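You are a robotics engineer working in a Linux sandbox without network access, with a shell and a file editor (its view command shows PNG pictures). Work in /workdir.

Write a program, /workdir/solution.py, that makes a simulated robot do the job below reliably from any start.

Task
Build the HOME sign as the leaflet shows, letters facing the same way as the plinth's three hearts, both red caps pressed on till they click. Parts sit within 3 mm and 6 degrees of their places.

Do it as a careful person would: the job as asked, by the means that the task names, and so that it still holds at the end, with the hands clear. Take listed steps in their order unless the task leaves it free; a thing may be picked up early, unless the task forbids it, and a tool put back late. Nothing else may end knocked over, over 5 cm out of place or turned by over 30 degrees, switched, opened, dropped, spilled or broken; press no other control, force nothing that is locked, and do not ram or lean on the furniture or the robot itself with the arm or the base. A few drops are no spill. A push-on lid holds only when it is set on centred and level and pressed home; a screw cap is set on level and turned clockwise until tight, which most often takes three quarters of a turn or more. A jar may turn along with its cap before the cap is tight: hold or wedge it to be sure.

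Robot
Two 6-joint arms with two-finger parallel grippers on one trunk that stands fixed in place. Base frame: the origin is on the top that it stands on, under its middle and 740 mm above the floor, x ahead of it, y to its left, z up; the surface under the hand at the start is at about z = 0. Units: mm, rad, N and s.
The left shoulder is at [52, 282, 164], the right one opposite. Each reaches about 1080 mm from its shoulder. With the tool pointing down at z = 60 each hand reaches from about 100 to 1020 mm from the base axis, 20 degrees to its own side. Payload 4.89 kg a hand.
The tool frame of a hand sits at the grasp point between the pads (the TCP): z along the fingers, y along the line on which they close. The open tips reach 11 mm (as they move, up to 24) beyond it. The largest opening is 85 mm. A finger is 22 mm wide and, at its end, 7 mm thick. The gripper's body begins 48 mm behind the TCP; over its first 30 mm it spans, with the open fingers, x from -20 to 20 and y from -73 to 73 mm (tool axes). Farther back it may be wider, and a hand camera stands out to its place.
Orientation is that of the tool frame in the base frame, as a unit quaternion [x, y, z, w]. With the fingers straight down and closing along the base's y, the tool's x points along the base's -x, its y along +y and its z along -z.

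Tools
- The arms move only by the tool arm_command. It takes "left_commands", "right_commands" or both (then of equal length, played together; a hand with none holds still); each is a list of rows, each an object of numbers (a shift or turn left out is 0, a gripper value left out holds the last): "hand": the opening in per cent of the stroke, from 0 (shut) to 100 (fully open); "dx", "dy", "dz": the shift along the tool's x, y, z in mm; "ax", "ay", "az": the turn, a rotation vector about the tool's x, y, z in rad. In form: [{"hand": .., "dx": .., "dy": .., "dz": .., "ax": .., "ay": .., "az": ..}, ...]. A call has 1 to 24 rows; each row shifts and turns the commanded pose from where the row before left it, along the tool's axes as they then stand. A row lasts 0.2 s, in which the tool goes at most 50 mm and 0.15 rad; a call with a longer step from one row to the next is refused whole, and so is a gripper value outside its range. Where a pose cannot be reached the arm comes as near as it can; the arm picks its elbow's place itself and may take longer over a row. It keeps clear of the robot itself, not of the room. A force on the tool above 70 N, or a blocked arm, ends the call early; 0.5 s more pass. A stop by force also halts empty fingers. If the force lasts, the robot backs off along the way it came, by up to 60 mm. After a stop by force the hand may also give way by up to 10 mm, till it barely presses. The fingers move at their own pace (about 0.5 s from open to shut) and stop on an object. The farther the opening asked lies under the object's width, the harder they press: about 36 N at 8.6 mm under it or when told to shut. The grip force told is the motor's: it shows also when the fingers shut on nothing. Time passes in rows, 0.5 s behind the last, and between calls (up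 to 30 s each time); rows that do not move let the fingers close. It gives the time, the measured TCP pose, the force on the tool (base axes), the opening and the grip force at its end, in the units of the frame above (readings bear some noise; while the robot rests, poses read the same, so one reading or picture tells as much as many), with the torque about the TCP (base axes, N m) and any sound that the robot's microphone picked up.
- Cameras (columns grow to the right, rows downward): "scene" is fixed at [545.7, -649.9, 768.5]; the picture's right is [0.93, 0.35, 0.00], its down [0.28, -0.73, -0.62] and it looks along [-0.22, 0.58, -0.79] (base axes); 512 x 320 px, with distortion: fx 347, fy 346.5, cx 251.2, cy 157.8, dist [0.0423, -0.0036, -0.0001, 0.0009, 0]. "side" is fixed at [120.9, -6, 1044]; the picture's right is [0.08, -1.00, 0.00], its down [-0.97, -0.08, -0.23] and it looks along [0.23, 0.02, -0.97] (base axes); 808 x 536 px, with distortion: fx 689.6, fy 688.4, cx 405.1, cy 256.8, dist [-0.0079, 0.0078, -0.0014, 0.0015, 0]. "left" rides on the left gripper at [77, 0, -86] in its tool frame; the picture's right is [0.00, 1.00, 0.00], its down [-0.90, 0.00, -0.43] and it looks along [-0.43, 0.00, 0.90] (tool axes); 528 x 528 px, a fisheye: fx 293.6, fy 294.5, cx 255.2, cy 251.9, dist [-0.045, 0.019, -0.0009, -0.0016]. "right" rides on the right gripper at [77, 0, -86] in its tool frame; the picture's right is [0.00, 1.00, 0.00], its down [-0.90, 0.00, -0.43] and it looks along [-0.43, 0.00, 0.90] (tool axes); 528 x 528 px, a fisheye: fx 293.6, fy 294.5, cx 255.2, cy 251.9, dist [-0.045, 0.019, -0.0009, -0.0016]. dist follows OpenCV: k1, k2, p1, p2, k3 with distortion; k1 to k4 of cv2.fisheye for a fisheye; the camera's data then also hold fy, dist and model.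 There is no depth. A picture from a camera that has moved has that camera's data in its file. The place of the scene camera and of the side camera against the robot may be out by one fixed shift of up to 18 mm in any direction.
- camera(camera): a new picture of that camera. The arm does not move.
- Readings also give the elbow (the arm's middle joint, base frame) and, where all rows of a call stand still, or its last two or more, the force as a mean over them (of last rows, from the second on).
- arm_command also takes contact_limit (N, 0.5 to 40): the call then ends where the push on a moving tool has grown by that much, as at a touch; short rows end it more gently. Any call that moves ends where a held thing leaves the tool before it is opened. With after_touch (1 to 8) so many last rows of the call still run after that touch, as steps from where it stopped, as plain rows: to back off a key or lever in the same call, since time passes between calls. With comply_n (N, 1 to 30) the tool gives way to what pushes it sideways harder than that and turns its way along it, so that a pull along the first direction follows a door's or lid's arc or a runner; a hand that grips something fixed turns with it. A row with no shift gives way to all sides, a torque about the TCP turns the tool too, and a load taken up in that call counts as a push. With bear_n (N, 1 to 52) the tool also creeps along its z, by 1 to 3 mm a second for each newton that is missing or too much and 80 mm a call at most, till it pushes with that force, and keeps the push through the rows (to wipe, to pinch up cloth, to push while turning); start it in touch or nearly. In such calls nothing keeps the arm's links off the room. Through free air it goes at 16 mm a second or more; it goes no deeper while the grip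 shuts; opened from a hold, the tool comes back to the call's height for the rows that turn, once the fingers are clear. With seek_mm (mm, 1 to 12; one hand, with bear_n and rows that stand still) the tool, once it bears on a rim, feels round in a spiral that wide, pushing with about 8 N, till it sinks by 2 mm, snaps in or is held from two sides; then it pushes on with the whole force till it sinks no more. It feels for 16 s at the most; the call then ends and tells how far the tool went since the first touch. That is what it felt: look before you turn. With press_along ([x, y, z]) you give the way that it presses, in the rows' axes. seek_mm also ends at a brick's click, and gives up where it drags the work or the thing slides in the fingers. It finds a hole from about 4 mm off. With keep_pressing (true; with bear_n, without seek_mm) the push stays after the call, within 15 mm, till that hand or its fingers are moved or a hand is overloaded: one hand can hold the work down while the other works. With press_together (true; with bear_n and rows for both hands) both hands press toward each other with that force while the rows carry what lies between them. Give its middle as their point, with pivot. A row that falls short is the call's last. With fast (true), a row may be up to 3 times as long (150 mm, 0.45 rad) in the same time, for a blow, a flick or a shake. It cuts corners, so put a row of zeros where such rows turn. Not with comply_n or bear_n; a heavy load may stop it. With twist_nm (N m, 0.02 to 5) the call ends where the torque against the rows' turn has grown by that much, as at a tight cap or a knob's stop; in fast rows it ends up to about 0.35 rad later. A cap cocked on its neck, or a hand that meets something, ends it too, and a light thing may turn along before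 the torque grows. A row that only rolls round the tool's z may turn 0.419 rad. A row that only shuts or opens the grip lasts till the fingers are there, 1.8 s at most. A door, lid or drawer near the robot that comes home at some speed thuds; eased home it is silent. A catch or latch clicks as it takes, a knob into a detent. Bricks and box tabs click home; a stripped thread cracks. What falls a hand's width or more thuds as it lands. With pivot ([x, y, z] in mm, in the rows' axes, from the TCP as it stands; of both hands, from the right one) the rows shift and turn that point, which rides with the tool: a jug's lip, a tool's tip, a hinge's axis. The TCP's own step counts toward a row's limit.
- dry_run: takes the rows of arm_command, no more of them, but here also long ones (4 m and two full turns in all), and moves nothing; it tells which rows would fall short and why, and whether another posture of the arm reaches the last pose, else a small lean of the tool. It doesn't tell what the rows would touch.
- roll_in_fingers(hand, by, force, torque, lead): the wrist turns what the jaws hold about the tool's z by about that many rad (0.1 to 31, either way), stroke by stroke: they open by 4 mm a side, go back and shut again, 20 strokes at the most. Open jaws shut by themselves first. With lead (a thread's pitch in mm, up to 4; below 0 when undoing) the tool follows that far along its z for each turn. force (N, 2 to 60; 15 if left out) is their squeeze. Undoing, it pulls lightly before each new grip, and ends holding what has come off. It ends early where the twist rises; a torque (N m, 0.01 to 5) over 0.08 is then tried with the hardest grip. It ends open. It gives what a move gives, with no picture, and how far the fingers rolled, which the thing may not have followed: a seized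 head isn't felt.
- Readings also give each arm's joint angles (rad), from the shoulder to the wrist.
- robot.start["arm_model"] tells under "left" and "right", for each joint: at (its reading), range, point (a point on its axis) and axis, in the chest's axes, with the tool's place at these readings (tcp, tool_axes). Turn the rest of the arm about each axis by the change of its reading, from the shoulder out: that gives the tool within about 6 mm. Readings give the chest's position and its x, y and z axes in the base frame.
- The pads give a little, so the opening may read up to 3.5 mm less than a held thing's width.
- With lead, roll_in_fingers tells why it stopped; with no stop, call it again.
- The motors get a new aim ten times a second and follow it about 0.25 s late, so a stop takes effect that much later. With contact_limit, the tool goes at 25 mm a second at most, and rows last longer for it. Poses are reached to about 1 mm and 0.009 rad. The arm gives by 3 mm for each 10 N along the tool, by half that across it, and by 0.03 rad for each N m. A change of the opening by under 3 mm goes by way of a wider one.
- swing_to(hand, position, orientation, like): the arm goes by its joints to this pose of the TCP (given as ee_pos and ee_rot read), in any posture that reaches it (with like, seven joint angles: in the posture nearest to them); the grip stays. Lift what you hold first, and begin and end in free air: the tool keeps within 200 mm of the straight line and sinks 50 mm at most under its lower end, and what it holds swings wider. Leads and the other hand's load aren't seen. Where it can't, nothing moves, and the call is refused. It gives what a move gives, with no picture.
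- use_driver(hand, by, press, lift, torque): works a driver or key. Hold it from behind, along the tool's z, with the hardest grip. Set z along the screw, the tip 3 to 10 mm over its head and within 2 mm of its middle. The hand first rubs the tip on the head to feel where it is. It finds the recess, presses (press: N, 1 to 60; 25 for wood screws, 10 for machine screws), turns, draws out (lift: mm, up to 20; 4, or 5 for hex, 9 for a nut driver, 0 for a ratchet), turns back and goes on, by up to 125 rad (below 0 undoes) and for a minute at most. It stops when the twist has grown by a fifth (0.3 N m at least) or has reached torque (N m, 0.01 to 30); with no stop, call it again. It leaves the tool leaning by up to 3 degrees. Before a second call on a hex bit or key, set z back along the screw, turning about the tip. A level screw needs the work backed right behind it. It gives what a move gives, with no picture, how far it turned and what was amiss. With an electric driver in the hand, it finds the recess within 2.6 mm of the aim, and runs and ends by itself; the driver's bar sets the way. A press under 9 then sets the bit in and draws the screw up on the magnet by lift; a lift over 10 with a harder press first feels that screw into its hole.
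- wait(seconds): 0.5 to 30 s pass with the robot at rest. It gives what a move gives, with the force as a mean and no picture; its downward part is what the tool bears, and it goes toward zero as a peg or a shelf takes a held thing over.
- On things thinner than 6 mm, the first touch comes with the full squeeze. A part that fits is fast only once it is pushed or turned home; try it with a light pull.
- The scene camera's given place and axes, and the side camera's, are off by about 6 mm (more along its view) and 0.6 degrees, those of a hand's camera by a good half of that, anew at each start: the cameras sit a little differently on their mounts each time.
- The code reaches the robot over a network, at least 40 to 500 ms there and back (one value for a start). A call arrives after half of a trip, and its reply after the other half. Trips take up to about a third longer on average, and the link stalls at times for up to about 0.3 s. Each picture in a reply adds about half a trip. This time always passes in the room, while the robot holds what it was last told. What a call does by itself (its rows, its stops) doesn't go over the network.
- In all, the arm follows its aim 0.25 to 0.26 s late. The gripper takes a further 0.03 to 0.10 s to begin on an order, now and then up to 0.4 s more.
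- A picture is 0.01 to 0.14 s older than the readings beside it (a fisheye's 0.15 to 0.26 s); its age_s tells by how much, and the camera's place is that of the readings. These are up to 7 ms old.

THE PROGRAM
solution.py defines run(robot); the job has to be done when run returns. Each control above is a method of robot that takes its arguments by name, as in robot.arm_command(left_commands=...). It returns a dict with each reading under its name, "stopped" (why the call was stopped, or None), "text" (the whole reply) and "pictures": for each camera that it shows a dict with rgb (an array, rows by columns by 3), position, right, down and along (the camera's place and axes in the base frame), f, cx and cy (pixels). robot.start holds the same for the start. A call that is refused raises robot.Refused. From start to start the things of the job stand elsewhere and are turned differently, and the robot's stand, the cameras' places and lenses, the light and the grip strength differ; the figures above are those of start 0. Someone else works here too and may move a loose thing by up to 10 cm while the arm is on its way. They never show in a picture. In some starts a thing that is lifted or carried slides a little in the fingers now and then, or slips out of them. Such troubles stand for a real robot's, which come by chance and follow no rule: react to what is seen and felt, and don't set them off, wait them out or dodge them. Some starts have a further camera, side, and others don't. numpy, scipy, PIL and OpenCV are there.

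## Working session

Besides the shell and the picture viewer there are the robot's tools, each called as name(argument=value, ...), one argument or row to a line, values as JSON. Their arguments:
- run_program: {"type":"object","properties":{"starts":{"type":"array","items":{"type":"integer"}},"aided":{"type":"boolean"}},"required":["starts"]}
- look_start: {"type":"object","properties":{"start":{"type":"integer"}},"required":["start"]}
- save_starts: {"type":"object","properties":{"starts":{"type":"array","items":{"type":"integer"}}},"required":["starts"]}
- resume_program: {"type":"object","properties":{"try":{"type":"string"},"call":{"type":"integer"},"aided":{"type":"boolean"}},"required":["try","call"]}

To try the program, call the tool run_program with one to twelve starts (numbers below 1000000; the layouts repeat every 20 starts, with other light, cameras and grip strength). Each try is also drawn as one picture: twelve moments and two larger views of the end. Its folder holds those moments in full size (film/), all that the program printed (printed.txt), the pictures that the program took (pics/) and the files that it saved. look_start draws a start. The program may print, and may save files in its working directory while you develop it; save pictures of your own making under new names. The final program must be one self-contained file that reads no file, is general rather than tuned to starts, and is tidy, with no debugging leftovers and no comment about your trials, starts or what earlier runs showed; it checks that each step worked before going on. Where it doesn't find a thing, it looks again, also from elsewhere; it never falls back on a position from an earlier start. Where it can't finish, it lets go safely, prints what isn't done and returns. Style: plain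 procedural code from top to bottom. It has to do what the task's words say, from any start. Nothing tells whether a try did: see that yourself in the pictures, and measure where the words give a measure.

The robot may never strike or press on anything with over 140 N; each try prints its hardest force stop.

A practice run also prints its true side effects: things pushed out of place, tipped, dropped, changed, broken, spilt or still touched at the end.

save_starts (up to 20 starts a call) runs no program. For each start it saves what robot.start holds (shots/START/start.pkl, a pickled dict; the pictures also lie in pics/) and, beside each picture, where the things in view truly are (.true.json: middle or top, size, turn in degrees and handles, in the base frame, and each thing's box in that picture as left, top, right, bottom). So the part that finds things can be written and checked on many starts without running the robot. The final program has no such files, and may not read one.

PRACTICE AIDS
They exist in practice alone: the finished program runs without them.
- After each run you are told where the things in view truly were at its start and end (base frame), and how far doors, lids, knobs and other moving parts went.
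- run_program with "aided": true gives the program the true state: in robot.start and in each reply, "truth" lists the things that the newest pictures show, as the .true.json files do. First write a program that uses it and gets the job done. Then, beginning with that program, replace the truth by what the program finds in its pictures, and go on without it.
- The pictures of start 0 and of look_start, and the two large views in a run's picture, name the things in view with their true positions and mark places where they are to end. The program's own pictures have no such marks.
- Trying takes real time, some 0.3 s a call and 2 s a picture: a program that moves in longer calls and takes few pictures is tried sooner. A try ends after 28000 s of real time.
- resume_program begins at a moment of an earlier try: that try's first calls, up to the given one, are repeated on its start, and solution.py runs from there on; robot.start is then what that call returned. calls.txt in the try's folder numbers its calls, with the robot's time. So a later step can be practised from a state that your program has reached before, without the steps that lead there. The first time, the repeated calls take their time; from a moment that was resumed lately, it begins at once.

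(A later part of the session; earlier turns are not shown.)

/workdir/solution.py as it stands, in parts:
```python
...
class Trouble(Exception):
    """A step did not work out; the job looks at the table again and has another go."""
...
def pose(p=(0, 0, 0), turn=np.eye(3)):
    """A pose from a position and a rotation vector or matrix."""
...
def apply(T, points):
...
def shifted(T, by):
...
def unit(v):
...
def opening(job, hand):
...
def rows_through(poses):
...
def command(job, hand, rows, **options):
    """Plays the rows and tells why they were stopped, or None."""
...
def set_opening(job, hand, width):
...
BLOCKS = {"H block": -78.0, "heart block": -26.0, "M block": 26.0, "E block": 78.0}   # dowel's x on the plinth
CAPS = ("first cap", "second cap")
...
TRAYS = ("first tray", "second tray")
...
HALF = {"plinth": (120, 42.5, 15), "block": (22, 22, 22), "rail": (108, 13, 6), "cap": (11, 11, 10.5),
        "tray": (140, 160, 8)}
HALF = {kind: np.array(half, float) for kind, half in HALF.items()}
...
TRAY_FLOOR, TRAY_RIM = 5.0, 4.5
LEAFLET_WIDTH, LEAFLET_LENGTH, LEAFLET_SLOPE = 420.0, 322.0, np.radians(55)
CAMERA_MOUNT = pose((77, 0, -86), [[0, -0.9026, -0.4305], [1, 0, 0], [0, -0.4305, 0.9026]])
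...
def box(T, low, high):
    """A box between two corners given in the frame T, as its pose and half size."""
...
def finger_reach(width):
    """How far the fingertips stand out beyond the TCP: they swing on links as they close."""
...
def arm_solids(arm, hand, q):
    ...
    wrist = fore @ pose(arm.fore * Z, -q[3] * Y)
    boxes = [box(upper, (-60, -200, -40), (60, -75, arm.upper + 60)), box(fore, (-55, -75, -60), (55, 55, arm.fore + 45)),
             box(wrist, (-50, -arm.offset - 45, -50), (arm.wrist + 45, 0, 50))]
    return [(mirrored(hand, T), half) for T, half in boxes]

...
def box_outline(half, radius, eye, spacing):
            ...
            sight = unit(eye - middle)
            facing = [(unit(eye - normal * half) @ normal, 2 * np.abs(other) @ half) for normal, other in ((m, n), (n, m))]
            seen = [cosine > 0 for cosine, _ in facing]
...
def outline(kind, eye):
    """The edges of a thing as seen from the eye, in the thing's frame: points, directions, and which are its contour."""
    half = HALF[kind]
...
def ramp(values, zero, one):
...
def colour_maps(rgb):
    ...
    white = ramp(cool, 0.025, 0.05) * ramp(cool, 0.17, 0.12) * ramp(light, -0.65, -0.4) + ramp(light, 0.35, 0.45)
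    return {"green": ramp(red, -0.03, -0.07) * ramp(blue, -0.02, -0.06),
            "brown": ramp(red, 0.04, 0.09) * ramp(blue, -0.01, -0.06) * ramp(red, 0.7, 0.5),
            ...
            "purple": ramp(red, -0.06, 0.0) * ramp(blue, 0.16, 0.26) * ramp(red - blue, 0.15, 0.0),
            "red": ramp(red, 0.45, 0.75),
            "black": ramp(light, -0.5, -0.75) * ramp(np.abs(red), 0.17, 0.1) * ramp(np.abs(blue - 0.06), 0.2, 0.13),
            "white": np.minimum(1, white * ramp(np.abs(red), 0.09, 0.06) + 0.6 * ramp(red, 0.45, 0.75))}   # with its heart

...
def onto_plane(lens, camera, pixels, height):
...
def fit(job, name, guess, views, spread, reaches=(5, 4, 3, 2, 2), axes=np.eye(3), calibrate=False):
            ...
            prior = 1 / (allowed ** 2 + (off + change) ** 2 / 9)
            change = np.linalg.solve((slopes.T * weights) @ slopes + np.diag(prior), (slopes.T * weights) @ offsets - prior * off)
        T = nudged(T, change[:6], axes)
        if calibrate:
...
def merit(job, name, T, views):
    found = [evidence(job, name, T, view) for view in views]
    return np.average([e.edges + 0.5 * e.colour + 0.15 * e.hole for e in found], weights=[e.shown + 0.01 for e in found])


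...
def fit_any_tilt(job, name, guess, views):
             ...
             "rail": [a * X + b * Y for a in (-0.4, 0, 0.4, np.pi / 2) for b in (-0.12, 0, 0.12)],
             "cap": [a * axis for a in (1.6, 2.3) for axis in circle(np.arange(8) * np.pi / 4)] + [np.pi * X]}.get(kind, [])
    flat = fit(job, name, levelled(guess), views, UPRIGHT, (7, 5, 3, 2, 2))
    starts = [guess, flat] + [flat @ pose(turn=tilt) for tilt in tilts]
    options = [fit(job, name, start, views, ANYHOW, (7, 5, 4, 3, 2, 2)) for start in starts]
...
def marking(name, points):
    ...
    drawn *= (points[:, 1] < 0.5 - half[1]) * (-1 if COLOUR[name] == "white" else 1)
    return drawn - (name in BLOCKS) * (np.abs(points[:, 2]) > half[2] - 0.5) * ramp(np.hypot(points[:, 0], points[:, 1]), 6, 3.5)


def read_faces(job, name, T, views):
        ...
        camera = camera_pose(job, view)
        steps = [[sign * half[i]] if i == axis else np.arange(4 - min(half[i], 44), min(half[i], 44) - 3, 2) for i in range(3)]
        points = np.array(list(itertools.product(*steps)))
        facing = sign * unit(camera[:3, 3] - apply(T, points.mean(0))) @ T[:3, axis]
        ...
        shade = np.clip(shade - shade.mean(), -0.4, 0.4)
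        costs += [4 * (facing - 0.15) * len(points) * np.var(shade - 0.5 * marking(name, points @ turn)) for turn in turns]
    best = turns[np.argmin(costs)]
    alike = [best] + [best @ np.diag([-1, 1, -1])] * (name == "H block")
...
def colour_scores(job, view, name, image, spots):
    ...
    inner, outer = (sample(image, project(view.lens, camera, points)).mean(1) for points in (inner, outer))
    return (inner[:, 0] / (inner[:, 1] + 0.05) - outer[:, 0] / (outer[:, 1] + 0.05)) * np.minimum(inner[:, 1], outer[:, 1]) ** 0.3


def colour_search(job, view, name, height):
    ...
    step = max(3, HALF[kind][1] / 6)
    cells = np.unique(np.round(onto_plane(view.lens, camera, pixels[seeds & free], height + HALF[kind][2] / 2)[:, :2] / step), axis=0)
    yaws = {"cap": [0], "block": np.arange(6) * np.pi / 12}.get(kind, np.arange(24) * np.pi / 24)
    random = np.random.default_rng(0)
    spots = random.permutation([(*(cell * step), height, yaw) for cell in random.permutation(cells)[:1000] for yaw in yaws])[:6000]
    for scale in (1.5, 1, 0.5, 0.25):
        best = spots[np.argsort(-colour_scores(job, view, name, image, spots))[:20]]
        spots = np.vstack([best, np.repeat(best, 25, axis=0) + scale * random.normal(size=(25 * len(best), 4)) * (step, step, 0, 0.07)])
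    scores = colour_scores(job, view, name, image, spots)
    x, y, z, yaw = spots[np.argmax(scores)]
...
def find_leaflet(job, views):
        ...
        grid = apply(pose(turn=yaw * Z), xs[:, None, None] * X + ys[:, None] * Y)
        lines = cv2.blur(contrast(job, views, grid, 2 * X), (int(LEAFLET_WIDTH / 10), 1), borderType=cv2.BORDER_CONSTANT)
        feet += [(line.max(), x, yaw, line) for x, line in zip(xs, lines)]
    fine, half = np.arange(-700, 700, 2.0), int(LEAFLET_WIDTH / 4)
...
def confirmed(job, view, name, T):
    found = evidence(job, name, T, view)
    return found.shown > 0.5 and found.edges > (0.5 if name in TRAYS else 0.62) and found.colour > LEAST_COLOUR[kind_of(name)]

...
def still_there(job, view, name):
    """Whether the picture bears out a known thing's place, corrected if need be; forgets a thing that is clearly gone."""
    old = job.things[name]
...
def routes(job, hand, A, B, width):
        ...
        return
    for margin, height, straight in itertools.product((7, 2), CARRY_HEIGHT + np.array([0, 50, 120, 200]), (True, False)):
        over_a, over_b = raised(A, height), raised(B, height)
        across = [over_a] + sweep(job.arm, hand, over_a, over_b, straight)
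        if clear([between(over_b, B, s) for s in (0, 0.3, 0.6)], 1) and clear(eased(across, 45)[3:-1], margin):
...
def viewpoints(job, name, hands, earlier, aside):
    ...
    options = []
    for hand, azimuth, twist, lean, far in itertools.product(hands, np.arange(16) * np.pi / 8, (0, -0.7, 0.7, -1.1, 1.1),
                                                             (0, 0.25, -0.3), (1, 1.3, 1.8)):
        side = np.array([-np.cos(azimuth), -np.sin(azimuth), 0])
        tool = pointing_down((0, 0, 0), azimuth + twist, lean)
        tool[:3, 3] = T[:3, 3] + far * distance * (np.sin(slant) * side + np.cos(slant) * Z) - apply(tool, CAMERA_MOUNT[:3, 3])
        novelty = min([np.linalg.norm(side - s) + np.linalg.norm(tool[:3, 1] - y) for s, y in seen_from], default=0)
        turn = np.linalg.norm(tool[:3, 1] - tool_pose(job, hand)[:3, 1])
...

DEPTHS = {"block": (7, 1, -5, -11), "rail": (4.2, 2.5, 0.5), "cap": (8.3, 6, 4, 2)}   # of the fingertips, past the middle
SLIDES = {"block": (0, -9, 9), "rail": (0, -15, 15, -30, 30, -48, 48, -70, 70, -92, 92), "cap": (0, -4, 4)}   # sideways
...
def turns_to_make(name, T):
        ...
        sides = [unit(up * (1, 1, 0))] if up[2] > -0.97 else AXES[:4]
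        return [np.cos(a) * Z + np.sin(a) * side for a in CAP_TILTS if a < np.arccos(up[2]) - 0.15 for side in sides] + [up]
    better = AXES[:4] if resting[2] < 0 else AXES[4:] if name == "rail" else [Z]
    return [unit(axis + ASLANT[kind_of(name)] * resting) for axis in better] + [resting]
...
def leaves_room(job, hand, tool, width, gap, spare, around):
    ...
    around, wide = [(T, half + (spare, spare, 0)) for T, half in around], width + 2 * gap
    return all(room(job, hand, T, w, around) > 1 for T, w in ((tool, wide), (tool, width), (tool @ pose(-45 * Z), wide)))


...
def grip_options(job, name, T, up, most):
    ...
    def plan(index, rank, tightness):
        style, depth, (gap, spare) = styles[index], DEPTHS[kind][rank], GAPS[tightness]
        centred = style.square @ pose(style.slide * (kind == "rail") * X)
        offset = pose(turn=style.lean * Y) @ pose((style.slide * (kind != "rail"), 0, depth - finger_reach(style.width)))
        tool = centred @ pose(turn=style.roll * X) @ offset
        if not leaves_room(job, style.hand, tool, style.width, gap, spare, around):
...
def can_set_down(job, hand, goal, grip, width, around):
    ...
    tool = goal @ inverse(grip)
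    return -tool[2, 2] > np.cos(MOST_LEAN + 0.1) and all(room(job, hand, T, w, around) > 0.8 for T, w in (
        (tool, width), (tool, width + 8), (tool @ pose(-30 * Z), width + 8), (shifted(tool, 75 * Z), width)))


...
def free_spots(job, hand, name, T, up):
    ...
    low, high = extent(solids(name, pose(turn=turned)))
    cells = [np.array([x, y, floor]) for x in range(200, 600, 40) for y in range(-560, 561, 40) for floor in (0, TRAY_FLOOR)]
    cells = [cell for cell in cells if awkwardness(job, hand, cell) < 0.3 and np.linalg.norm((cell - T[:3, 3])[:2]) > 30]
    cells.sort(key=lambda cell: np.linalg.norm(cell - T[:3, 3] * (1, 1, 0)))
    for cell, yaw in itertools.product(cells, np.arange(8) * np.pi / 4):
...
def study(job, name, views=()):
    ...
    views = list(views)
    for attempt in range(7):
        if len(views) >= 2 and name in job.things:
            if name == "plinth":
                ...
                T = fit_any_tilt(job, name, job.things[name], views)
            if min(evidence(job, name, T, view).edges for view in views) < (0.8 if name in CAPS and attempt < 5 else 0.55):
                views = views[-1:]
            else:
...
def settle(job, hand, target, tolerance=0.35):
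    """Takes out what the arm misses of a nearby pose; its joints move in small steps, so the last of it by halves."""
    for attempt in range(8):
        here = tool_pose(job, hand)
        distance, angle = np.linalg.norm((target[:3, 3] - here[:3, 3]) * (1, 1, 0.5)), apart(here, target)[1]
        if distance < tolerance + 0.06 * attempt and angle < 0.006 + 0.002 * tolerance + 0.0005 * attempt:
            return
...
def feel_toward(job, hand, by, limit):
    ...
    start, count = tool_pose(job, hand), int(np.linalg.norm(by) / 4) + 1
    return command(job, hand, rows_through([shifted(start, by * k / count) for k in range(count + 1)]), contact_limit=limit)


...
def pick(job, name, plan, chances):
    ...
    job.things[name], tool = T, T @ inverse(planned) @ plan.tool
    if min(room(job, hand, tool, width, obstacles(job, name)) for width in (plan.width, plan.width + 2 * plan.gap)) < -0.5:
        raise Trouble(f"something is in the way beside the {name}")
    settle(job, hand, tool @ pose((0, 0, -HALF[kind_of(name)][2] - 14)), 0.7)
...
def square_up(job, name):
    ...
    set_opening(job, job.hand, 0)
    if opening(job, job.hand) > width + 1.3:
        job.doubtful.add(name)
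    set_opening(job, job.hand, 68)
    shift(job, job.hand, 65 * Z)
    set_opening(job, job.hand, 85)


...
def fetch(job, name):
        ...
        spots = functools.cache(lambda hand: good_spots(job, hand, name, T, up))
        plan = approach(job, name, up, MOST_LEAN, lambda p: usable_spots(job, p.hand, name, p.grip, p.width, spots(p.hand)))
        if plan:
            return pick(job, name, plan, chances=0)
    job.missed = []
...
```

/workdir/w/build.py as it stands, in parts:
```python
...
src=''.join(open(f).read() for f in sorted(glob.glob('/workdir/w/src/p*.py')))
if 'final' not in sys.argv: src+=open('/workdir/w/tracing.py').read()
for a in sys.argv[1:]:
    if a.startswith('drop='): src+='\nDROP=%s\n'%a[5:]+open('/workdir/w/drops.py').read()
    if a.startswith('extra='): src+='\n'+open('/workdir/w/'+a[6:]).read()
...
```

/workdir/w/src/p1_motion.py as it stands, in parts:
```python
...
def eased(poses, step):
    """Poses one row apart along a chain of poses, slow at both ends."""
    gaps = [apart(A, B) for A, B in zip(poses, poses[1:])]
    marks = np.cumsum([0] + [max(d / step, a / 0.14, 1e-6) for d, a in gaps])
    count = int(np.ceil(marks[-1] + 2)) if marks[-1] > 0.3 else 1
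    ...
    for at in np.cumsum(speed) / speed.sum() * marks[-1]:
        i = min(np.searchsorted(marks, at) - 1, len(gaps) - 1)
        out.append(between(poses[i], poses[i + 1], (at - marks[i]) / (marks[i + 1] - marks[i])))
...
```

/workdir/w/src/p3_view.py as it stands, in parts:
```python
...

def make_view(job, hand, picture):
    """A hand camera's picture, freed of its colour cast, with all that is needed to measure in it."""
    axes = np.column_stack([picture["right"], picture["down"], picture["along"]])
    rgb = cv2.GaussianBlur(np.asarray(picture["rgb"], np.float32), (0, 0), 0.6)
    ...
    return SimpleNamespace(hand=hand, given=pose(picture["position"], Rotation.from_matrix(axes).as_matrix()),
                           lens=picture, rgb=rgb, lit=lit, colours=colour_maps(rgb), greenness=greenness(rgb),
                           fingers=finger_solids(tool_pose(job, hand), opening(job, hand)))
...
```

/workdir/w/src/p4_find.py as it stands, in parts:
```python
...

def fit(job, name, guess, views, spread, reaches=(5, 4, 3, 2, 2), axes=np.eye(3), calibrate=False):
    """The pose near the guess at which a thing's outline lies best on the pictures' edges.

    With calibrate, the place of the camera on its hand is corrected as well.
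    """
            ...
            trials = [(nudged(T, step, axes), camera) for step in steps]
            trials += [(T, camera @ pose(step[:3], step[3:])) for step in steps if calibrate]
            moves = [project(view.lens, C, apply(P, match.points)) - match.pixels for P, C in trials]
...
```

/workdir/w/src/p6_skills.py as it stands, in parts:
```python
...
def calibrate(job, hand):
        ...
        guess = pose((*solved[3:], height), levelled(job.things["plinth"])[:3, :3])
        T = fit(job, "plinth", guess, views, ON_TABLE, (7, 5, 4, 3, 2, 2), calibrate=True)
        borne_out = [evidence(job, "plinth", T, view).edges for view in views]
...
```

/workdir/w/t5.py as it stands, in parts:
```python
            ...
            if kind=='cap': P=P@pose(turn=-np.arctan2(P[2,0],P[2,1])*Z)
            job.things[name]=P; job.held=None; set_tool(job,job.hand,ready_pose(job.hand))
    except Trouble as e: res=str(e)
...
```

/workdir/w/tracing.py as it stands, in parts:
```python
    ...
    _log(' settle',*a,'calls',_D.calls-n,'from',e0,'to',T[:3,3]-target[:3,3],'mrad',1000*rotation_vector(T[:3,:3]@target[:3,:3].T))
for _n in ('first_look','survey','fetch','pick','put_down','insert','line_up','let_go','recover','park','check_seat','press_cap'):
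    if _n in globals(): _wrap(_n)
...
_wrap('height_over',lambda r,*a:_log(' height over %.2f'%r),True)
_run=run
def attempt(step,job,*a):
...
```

```bash
cd /workdir/w; cat > e.py <<'EOF'
from ed import *
sub(6,'''    if opening(job, job.hand) > width + 1.3:
        job.doubtful.add(name)
    set_opening(job, job.hand, 68)
    shift(job, job.hand, 65 * Z)
    set_opening(job, job.hand, 85)
''','''    askew = opening(job, job.hand) > width + 1.3
    set_opening(job, job.hand, 68)
    shift(job, job.hand, 65 * Z)
    set_opening(job, job.hand, 85)
    if askew:
        job.doubtful.add(name)
        raise Trouble(f"the {name} stays askew")
''')
sub(2,'''    boxes = [box(upper, (-60, -200, -40), (60, -75, arm.upper + 60)), box(fore, (-55, -75, -60), (55, 55, arm.fore + 45)),
''','''    boxes = [box(upper, (-60, -200, -40), (60, -75, arm.upper + 60)),
             box(fore, (-55, -75, -60), (55, 55, arm.fore + 45)),
''')
sub(2,'''[(unit(eye - normal * half) @ normal, 2 * np.abs(other) @ half) for normal, other in ((m, n), (n, m))]''',
 '''[(unit(eye - face * half) @ face, 2 * np.abs(other) @ half) for face, other in ((m, n), (n, m))]''')
sub(2,'''"""The edges of a thing as seen from the eye, in the thing's frame: points, directions, and which are its contour."""''',
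 '''"""A thing's edges as seen from the eye, in the thing's frame: points, directions, and which are its contour."""''')
sub(3,'''    return {"green"''','''    red_paint = ramp(red, 0.45, 0.75)
    return {"green"''')
sub(3,'''"red": ramp(red, 0.45, 0.75),''','''"red": red_paint,''')
sub(3,'''0.6 * ramp(red, 0.45, 0.75))}''','''0.6 * red_paint)}''')
sub(4,'''            change = np.linalg.solve((slopes.T * weights) @ slopes + np.diag(prior), (slopes.T * weights) @ offsets - prior * off)
''','''            weighted = slopes.T * weights
            change = np.linalg.solve(weighted @ slopes + np.diag(prior), weighted @ offsets - prior * off)
''')
sub(4,'''    return np.average([e.edges + 0.5 * e.colour + 0.15 * e.hole for e in found], weights=[e.shown + 0.01 for e in found])
''','''    scores = [e.edges + 0.5 * e.colour + 0.15 * e.hole for e in found]
    return np.average(scores, weights=[e.shown + 0.01 for e in found])
''')
sub(4,'''+ [np.pi * X]}.get(kind, [])''','''+ [np.pi * X]}''')
sub(4,'''for tilt in tilts]''','''for tilt in tilts.get(kind, [])]''')
sub(4,'''    return drawn - (name in BLOCKS) * (np.abs(points[:, 2]) > half[2] - 0.5) * ramp(np.hypot(points[:, 0], points[:, 1]), 6, 3.5)
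''','''    holes = (np.abs(points[:, 2]) > half[2] - 0.5) * ramp(np.hypot(points[:, 0], points[:, 1]), 6, 3.5)
    return drawn - (name in BLOCKS) * holes
''')
sub(4,'''        steps = [[sign * half[i]] if i == axis else np.arange(4 - min(half[i], 44), min(half[i], 44) - 3, 2) for i in range(3)]
''','''        steps = [np.arange(4 - size, size - 3, 2) for size in np.minimum(half, 44)]
        steps[axis] = [sign * half[axis]]
''')
sub(4,'''        costs += [4 * (facing - 0.15) * len(points) * np.var(shade - 0.5 * marking(name, points @ turn)) for turn in turns]
''','''        weight = 4 * (facing - 0.15) * len(points)
        costs += [weight * np.var(shade - 0.5 * marking(name, points @ turn)) for turn in turns]
''')
sub(4,'''    return (inner[:, 0] / (inner[:, 1] + 0.05) - outer[:, 0] / (outer[:, 1] + 0.05)) * np.minimum(inner[:, 1], outer[:, 1]) ** 0.3
''','''    shown = np.minimum(inner[:, 1], outer[:, 1])
    return (inner[:, 0] / (inner[:, 1] + 0.05) - outer[:, 0] / (outer[:, 1] + 0.05)) * shown ** 0.3
''')
sub(4,'''    cells = np.unique(np.round(onto_plane(view.lens, camera, pixels[seeds & free], height + HALF[kind][2] / 2)[:, :2] / step), axis=0)
''','''    patches = onto_plane(view.lens, camera, pixels[seeds & free], height + HALF[kind][2] / 2)
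    cells = step * np.unique(np.round(patches[:, :2] / step), axis=0)
''')
sub(4,'''    spots = random.permutation([(*(cell * step), height, yaw) for cell in random.permutation(cells)[:1000] for yaw in yaws])[:6000]
''','''    spots = [(*cell, height, yaw) for cell in random.permutation(cells)[:1000] for yaw in yaws]
    spots = random.permutation(spots)[:6000]
''')
sub(4,'''        spots = np.vstack([best, np.repeat(best, 25, axis=0) + scale * random.normal(size=(25 * len(best), 4)) * (step, step, 0, 0.07)])
''','''        scatter = scale * random.normal(size=(25 * len(best), 4)) * (step, step, 0, 0.07)
        spots = np.vstack([best, np.repeat(best, 25, axis=0) + scatter])
''')
sub(4,'''        lines = cv2.blur(contrast(job, views, grid, 2 * X), (int(LEAFLET_WIDTH / 10), 1), borderType=cv2.BORDER_CONSTANT)
''','''        edges = contrast(job, views, grid, 2 * X)
        lines = cv2.blur(edges, (int(LEAFLET_WIDTH / 10), 1), borderType=cv2.BORDER_CONSTANT)
''')
sub(4,'''    found = evidence(job, name, T, view)
    return found.shown > 0.5 and found.edges > (0.5 if name in TRAYS else 0.62) and found.colour''','''    found, least_edges = evidence(job, name, T, view), 0.5 if name in TRAYS else 0.62
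    return found.shown > 0.5 and found.edges > least_edges and found.colour''')
sub(4,'''corrected if need be; forgets a thing that is clearly gone."""''','''corrected if need be; forgets one that is clearly gone."""''')
sub(5,'''    for margin, height, straight in itertools.product((7, 2), CARRY_HEIGHT + np.array([0, 50, 120, 200]), (True, False)):
        over_a, over_b = raised(A, height), raised(B, height)
''','''    for margin, rise, straight in itertools.product((7, 2), (0, 50, 120, 200), (True, False)):
        over_a, over_b = raised(A, CARRY_HEIGHT + rise), raised(B, CARRY_HEIGHT + rise)
''')
sub(5,'''    for hand, azimuth, twist, lean, far in itertools.product(hands, np.arange(16) * np.pi / 8, (0, -0.7, 0.7, -1.1, 1.1),
                                                             (0, 0.25, -0.3), (1, 1.3, 1.8)):
''','''    for hand, azimuth, twist, lean, far in itertools.product(
            hands, np.arange(16) * np.pi / 8, (0, -0.7, 0.7, -1.1, 1.1), (0, 0.25, -0.3), (1, 1.3, 1.8)):
''')
sub(5,'''        tool[:3, 3] = T[:3, 3] + far * distance * (np.sin(slant) * side + np.cos(slant) * Z) - apply(tool, CAMERA_MOUNT[:3, 3])
''','''        eye = T[:3, 3] + far * distance * (np.sin(slant) * side + np.cos(slant) * Z)
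        tool[:3, 3] = eye - apply(tool, CAMERA_MOUNT[:3, 3])
''')
sub(5,'''   # of the fingertips, past the middle''','''   # of the tips, past the middle''')
sub(5,'''        return [np.cos(a) * Z + np.sin(a) * side for a in CAP_TILTS if a < np.arccos(up[2]) - 0.15 for side in sides] + [up]
''','''        tilts = [tilt for tilt in CAP_TILTS if tilt < np.arccos(up[2]) - 0.15]
        return [np.cos(tilt) * Z + np.sin(tilt) * side for tilt in tilts for side in sides] + [up]
''')
sub(5,'''    return all(room(job, hand, T, w, around) > 1 for T, w in ((tool, wide), (tool, width), (tool @ pose(-45 * Z), wide)))
''','''    stages = ((tool, wide), (tool, width), (tool @ pose(-45 * Z), wide))
    return all(room(job, hand, T, w, around) > 1 for T, w in stages)
''')
sub(5,'''    return -tool[2, 2] > np.cos(MOST_LEAN + 0.1) and all(room(job, hand, T, w, around) > 0.8 for T, w in (
        (tool, width), (tool, width + 8), (tool @ pose(-30 * Z), width + 8), (shifted(tool, 75 * Z), width)))
''','''    stages = ((tool, width), (tool, width + 8), (tool @ pose(-30 * Z), width + 8), (shifted(tool, 75 * Z), width))
    return -tool[2, 2] > np.cos(MOST_LEAN + 0.1) and all(room(job, hand, T, w, around) > 0.8 for T, w in stages)
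''')
sub(5,'''        centred = style.square @ pose(style.slide * (kind == "rail") * X)
        offset = pose(turn=style.lean * Y) @ pose((style.slide * (kind != "rail"), 0, depth - finger_reach(style.width)))
''','''        along, aside = (style.slide, 0) if kind == "rail" else (0, style.slide)
        centred = style.square @ pose(along * X)
        offset = pose(turn=style.lean * Y) @ pose((aside, 0, depth - finger_reach(style.width)))
''')
sub(5,'''    cells = [np.array([x, y, floor]) for x in range(200, 600, 40) for y in range(-560, 561, 40) for floor in (0, TRAY_FLOOR)]
    cells = [cell for cell in cells if awkwardness(job, hand, cell) < 0.3 and np.linalg.norm((cell - T[:3, 3])[:2]) > 30]
''','''    grid = np.array(list(itertools.product(range(200, 600, 40), range(-560, 561, 40), (0, TRAY_FLOOR))))
    cells = [cell for cell in grid if awkwardness(job, hand, cell) < 0.3 and np.linalg.norm((cell - T[:3, 3])[:2]) > 30]
''')
sub(6,'''    for attempt in range(7):
''','''    for count in range(7):
''')
sub(6,'''            if min(evidence(job, name, T, view).edges for view in views) < (0.8 if name in CAPS and attempt < 5 else 0.55):
''','''            least_edges = 0.8 if name in CAPS and count < 5 else 0.55
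            if min(evidence(job, name, T, view).edges for view in views) < least_edges:
''')
sub(6,'for attempt in range(8):','for count in range(8):')
sub(6,'0.06 * attempt and angle < 0.006 + 0.002 * tolerance + 0.0005 * attempt','0.06 * count and angle < 0.006 + 0.002 * tolerance + 0.0005 * count')
sub(6,'''    return command(job, hand, rows_through([shifted(start, by * k / count) for k in range(count + 1)]), contact_limit=limit)
''','''    rows = rows_through([shifted(start, by * k / count) for k in range(count + 1)])
    return command(job, hand, rows, contact_limit=limit)
''')
sub(6,'''    if min(room(job, hand, tool, width, obstacles(job, name)) for width in (plan.width, plan.width + 2 * plan.gap)) < -0.5:
''','''    if min(room(job, hand, tool, plan.width + 2 * gap, obstacles(job, name)) for gap in (0, plan.gap)) < -0.5:
''')
sub(7,'''        plan = approach(job, name, up, MOST_LEAN, lambda p: usable_spots(job, p.hand, name, p.grip, p.width, spots(p.hand)))
''','''        plan = approach(job, name, up, MOST_LEAN,
                        lambda p: usable_spots(job, p.hand, name, p.grip, p.width, spots(p.hand)))
''')
EOF
python3 e.py; python3 build.py final; awk 'length>120' src/*.py
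cat > lint.py <<'EOF'
import ast,re,builtins
s=open('/workdir/solution.py').read(); t=ast.parse(s)
top=set()
for n in t.body:
    if isinstance(n,(ast.FunctionDef,ast.ClassDef)): top.add(n.name)
    elif isinstance(n,ast.Assign): top|={x.id for a in n.targets for x in ast.walk(a) if isinstance(x,ast.Name)}
    elif isinstance(n,(ast.Import,ast.ImportFrom)): top|={a.asname or a.name for a in n.names}
loads={x.id for x in ast.walk(t) if isinstance(x,ast.Name) and isinstance(x.ctx,ast.Load)}
print('unused top',top-loads)
for f in t.body:
    if isinstance(f,ast.FunctionDef):
        st={x.id for x in ast.walk(f) if isinstance(x,ast.Name) and isinstance(x.ctx,ast.Store)}|{x.arg for x in ast.walk(f) if isinstance(x,ast.arg)}|{x.name for x in ast.walk(f) if isinstance(x,(ast.FunctionDef,ast.ExceptHandler)) and x is not f}
        ld={x.id for x in ast.walk(f) if isinstance(x,ast.Name) and isinstance(x.ctx,ast.Load)}
        if st-ld-{'_'}: print(f.name,'unused',st-ld-{'_'})
        if st&top: print(f.name,'shadows',st&top)
        if ld-st-top-set(dir(builtins)): print(f.name,'undefined',ld-st-top-set(dir(builtins)))
attrs=re.findall(r'job\.(\w+)',s); print({a:attrs.count(a) for a in set(attrs)})
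EOF
python3 lint.py
```

```text
1688 lines
unused top {'force', 'run'}
eased shadows {'gaps'}
make_view shadows {'picture'}
fit shadows {'calibrate'}
{'width': 7, 'doubtful': 9, 'clicked': 9, 'heading': 2, 'mount': 7, 'reading': 11, 'ups': 2, 'seated': 15, 'white': 3, 'missed': 4, 'robot': 7, 'studied': 10, 'views': 3, 'hand': 43, 'held': 27, 'grip': 14, 'things': 44, 'chances': 5, 'calibrated': 6, 'arm': 6}
```

```bash
cd /workdir/w; cat > e.py <<'EOF'
from ed import *
block(1,'force','')
sub(1,'''    gaps = [apart(A, B) for A, B in zip(poses, poses[1:])]
    marks = np.cumsum([0] + [max(d / step, a / 0.14, 1e-6) for d, a in gaps])''','''    legs = [apart(A, B) for A, B in zip(poses, poses[1:])]
    marks = np.cumsum([0] + [max(distance / step, angle / 0.14, 1e-6) for distance, angle in legs])''')
sub(1,'len(gaps) - 1','len(legs) - 1')
s=open(P(3)).read()
s=s.replace('def make_view(job, hand, picture)','def make_view(job, hand, shot)').replace('picture["','shot["').replace('lens=picture','lens=shot'); open(P(3),'w').write(s)
s=open(P(4)).read()
s=s.replace('calibrate=False','with_mount=False').replace('if calibrate','if with_mount').replace('With calibrate,','With with_mount,').replace('With with_mount, the place of the camera on its hand is corrected as well.','If with_mount is set, the place of the camera on its hand is corrected as well.'); open(P(4),'w').write(s)
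sub(6,'calibrate=True','with_mount=True')
sub('/workdir/w/tracing.py',"'check_seat','press_cap')","'check_seat','press_cap','square_up')")
sub('/workdir/w/tracing.py',"_run=run","""_sits=sits
def sits(name,T,goal):
    r=_sits(name,T,goal); D=inverse(goal)@T
    if np.linalg.norm(D[:3,3])<8 and name not in CAPS or r and name in CAPS and abs(D[1,0])<0.13: _log('  sits',name,r,D[:3,3],'deg',np.degrees(rotation_vector(D[:3,:3])),_s(evidence(_D.job,name,T,_D.job.views[_D.job.hand])))
    return r
_run=run""")
sub('/workdir/w/drops.py',"job.held=None","job.held=None; job.doubtful.update(set(BLOCKS)&set(job.seated))")
EOF
python3 e.py; grep -rn "calibrate=True" *.py | head
cat > skew.py <<'EOF'
# ---- development only: seats two blocks askew and leaves one cap loose
_SKEW={'H block':0.3,'heart block':-0.11,'E block':0.13}; _insert=insert; _done=set()
def insert(job,goal):
    name=job.held
    if name in _SKEW:
        _insert(job,goal@pose(turn=_SKEW[name]*Z)); job.seated[name]=seats(name)[0]
        if name=='H block': job.doubtful.add(name)
    elif name=='first cap' and name not in _done:
        _done.add(name); seat=inverse(job.things['plinth'])@goal; goal=line_up(job,seat)
        feel_toward(job,job.hand,-(height_over(job,goal)-2)*Z,2); _log('!! TEST loose cap',height_over(job,goal),job.clicked)
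        job.seated[name]=seat; let_go(job); check_seat(job,name)
    else: _insert(job,goal)
EOF
python3 build.py final; python3 lint.py; awk 'length>120' src/*.py
for k in block rail cap; do timeout 170 python3 t5.py $k 3 0 1 2 3 4 5 6 7; done; python3 build.py extra=skew.py
```

```text
e.py:11:sub(6,'calibrate=True','with_mount=True')
sol.py:1211:        T = fit(job, "plinth", guess, views, ON_TABLE, (7, 5, 4, 3, 2, 2), calibrate=True)
t11.py:16:T = fit(job, "plinth", guess, views, ON_TABLE, (7, 5, 4, 3, 2, 2), calibrate=True)
t6.py:8:        F=fit(job,'plinth',TT['plinth'],W,(20,20,.05,.002,.002,.5),reaches=(9,7,5,4,3,2,2),calibrate=True)
1684 lines
unused top {'run'}
{'mount': 7, 'missed': 4, 'seated': 15, 'clicked': 9, 'ups': 2, 'grip': 14, 'doubtful': 9, 'chances': 5, 'studied': 10, 'held': 27, 'arm': 6, 'reading': 10, 'width': 7, 'hand': 43, 'white': 3, 'heading': 2, 'robot': 7, 'views': 3, 'calibrated': 6, 'things': 44}
block 3 bad 0 of 8
rail 3 bad 0 of 8
5 first cap [ 237. -280.   15.] [154.   0.   0.] near 5 second tray: ok l0>0 r32>33 r32>32 SEAT r0 11s
cap 3 bad 0 of 8
1790 lines
```

run_program(
  starts=[140,141,142,147],
  aided=true,
)

```text
start 140: the program ran to its end; ended at 801 s after 451 calls; force stops 0; side effects: none; picture: runs/019_start140/film.png
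truly, at the start (base frame, mm): sign plinth middle [315.0, -43.0, 50.0], turned -90.0 degrees; black letter block middle [346.0, 219.0, 27.0], turned -91.0 degrees; white letter block middle [355.0, 322.0, 27.0], turned 76.0 degrees; blue letter block middle [477.0, 31.0, 22.0], turned 43.0 degrees; purple letter block middle [435.0, 158.0, 27.0], turned -37.0 degrees; sign rail middle [379.0, -346.0, 19.0], turned 37.0 degrees; red dowel cap middle [427.0, -69.0, 10.0], turned -30.0 degrees; red dowel cap middle [231.0, -95.0, 10.0], turned 62.0 degrees; sign leaflet middle [639.0, -76.0, 133.0], turned -89.0 degrees; letter tray middle [361.0, 244.0, 8.0], turned -90.0 degrees; rail tray middle [338.0, -386.0, 8.0], turned -100.0 degrees
truly, at the end (base frame, mm): sign plinth middle [315.0, -44.0, 50.0], turned -90.0 degrees; black letter block middle [315.0, 35.0, 56.0], turned -90.0 degrees; white letter block middle [315.0, -18.0, 56.0], turned -91.0 degrees; blue letter block middle [315.0, -70.0, 56.0], turned -90.0 degrees; purple letter block middle [315.0, -122.0, 56.0], turned -90.0 degrees; sign rail middle [315.0, -44.0, 84.0], turned 90.0 degrees; red dowel cap middle [314.0, -122.0, 101.0], turned -29.0 degrees; red dowel cap middle [315.0, 34.0, 101.0], turned 60.0 degrees; sign leaflet middle [639.0, -76.0, 133.0], turned -89.0 degrees; rail tray middle [338.0, -386.0, 8.0], turned -100.0 degrees
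the sign is built

start 141: the program ran to its end; ended at 1305 s after 714 calls; force stops 0; side effects: none; picture: runs/019_start141/film.png
truly, at the start (base frame, mm): sign plinth middle [315.0, -105.0, 50.0], turned -90.0 degrees; black letter block middle [481.0, -136.0, 22.0], turned 18.0 degrees; white letter block middle [358.0, 102.0, 27.0], turned -161.0 degrees; blue letter block middle [216.0, -28.0, 22.0], turned -81.0 degrees; purple letter block middle [230.0, 271.0, 27.0], turned 112.0 degrees; sign rail middle [405.0, -396.0, 19.0], turned 97.0 degrees; red dowel cap middle [235.0, -332.0, 15.0], turned -74.0 degrees; red dowel cap middle [252.0, -423.0, 15.0], turned 140.0 degrees; sign leaflet middle [638.0, -105.0, 133.0], turned -90.0 degrees; letter tray middle [350.0, 185.0, 8.0], turned -90.0 degrees; rail tray middle [358.0, -392.0, 8.0], turned -93.0 degrees
truly, at the end (base frame, mm): sign plinth middle [315.0, -104.0, 50.0], turned -90.0 degrees; black letter block middle [316.0, -26.0, 56.0], turned -91.0 degrees; white letter block middle [315.0, -77.0, 56.0], turned -89.0 degrees; blue letter block middle [314.0, -129.0, 56.0], turned -90.0 degrees; purple letter block middle [314.0, -181.0, 56.0], turned -92.0 degrees; sign rail middle [315.0, -103.0, 84.0], turned 89.0 degrees; red dowel cap middle [315.0, -26.0, 101.0], turned -79.0 degrees; red dowel cap middle [315.0, -181.0, 102.0], turned -79.0 degrees; letter tray middle [350.0, 185.0, 8.0], turned -90.0 degrees; sign leaflet middle [638.0, -105.0, 133.0], turned -90.0 degrees
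the second cap is pressed down hard, but no click was heard
the sign is built

start 142: the program ran to its end; ended at 857 s after 503 calls; force stops 0; side effects: none; picture: runs/019_start142/film.png
truly, at the start (base frame, mm): sign plinth middle [312.0, -212.0, 50.0], turned -91.0 degrees; black letter block middle [403.0, -152.0, 22.0], turned -92.0 degrees; white letter block middle [325.0, 40.0, 27.0], turned 118.0 degrees; blue letter block middle [469.0, -100.0, 22.0], turned 102.0 degrees; purple letter block middle [326.0, 172.0, 27.0], turned -53.0 degrees; sign rail middle [368.0, -564.0, 15.0], turned -48.0 degrees; red dowel cap middle [401.0, -267.0, 10.0], turned -127.0 degrees; red dowel cap middle [189.0, -174.0, 10.0], turned 36.0 degrees; sign leaflet middle [642.0, -256.0, 133.0], turned -90.0 degrees; rail tray middle [311.0, -535.0, 8.0], turned -95.0 degrees; letter tray middle [356.0, 112.0, 8.0], turned -88.0 degrees
truly, at the end (base frame, mm): sign plinth middle [312.0, -212.0, 50.0], turned -91.0 degrees; black letter block middle [313.0, -134.0, 56.0], turned -89.0 degrees; white letter block middle [312.0, -185.0, 56.0], turned -90.0 degrees; blue letter block middle [312.0, -238.0, 56.0], turned -91.0 degrees; purple letter block middle [311.0, -290.0, 56.0], turned -91.0 degrees; sign rail middle [312.0, -212.0, 84.0], turned -91.0 degrees; red dowel cap middle [311.0, -290.0, 101.0], turned -131.0 degrees; red dowel cap middle [313.0, -133.0, 102.0], turned 38.0 degrees; sign leaflet middle [642.0, -256.0, 133.0], turned -90.0 degrees; letter tray middle [356.0, 112.0, 8.0], turned -88.0 degrees
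the sign is built

start 147: the program ran to its end; ended at 725 s after 436 calls; force stops 0; side effects: none; picture: runs/019_start147/film.png
truly, at the start (base frame, mm): sign plinth middle [368.0, -110.0, 50.0], turned -12.0 degrees; black letter block middle [318.0, 147.0, 27.0], turned 155.0 degrees; white letter block middle [352.0, 316.0, 27.0], turned 139.0 degrees; blue letter block middle [255.0, 5.0, 22.0], turned -49.0 degrees; purple letter block middle [257.0, 294.0, 27.0], turned 41.0 degrees; sign rail middle [315.0, -457.0, 16.0], turned 15.0 degrees; red dowel cap middle [230.0, -310.0, 15.0], turned -88.0 degrees; red dowel cap middle [208.0, -355.0, 15.0], turned -130.0 degrees; sign leaflet middle [644.0, -44.0, 133.0], turned -90.0 degrees; letter tray middle [344.0, 224.0, 8.0], turned -81.0 degrees; rail tray middle [352.0, -385.0, 8.0], turned -89.0 degrees
truly, at the end (base frame, mm): sign plinth middle [368.0, -110.0, 50.0], turned -12.0 degrees; black letter block middle [291.0, -94.0, 56.0], turned -12.0 degrees; white letter block middle [343.0, -105.0, 56.0], turned -11.0 degrees; blue letter block middle [394.0, -116.0, 56.0], turned -12.0 degrees; purple letter block middle [444.0, -126.0, 56.0], turned -12.0 degrees; sign rail middle [368.0, -110.0, 84.0], turned -12.0 degrees; red dowel cap middle [444.0, -126.0, 101.0], turned -98.0 degrees; red dowel cap middle [292.0, -94.0, 101.0], turned -135.0 degrees; rail tray middle [352.0, -385.0, 8.0], turned -89.0 degrees; sign leaflet middle [644.0, -44.0, 133.0], turned -90.0 degrees
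the sign is built
```

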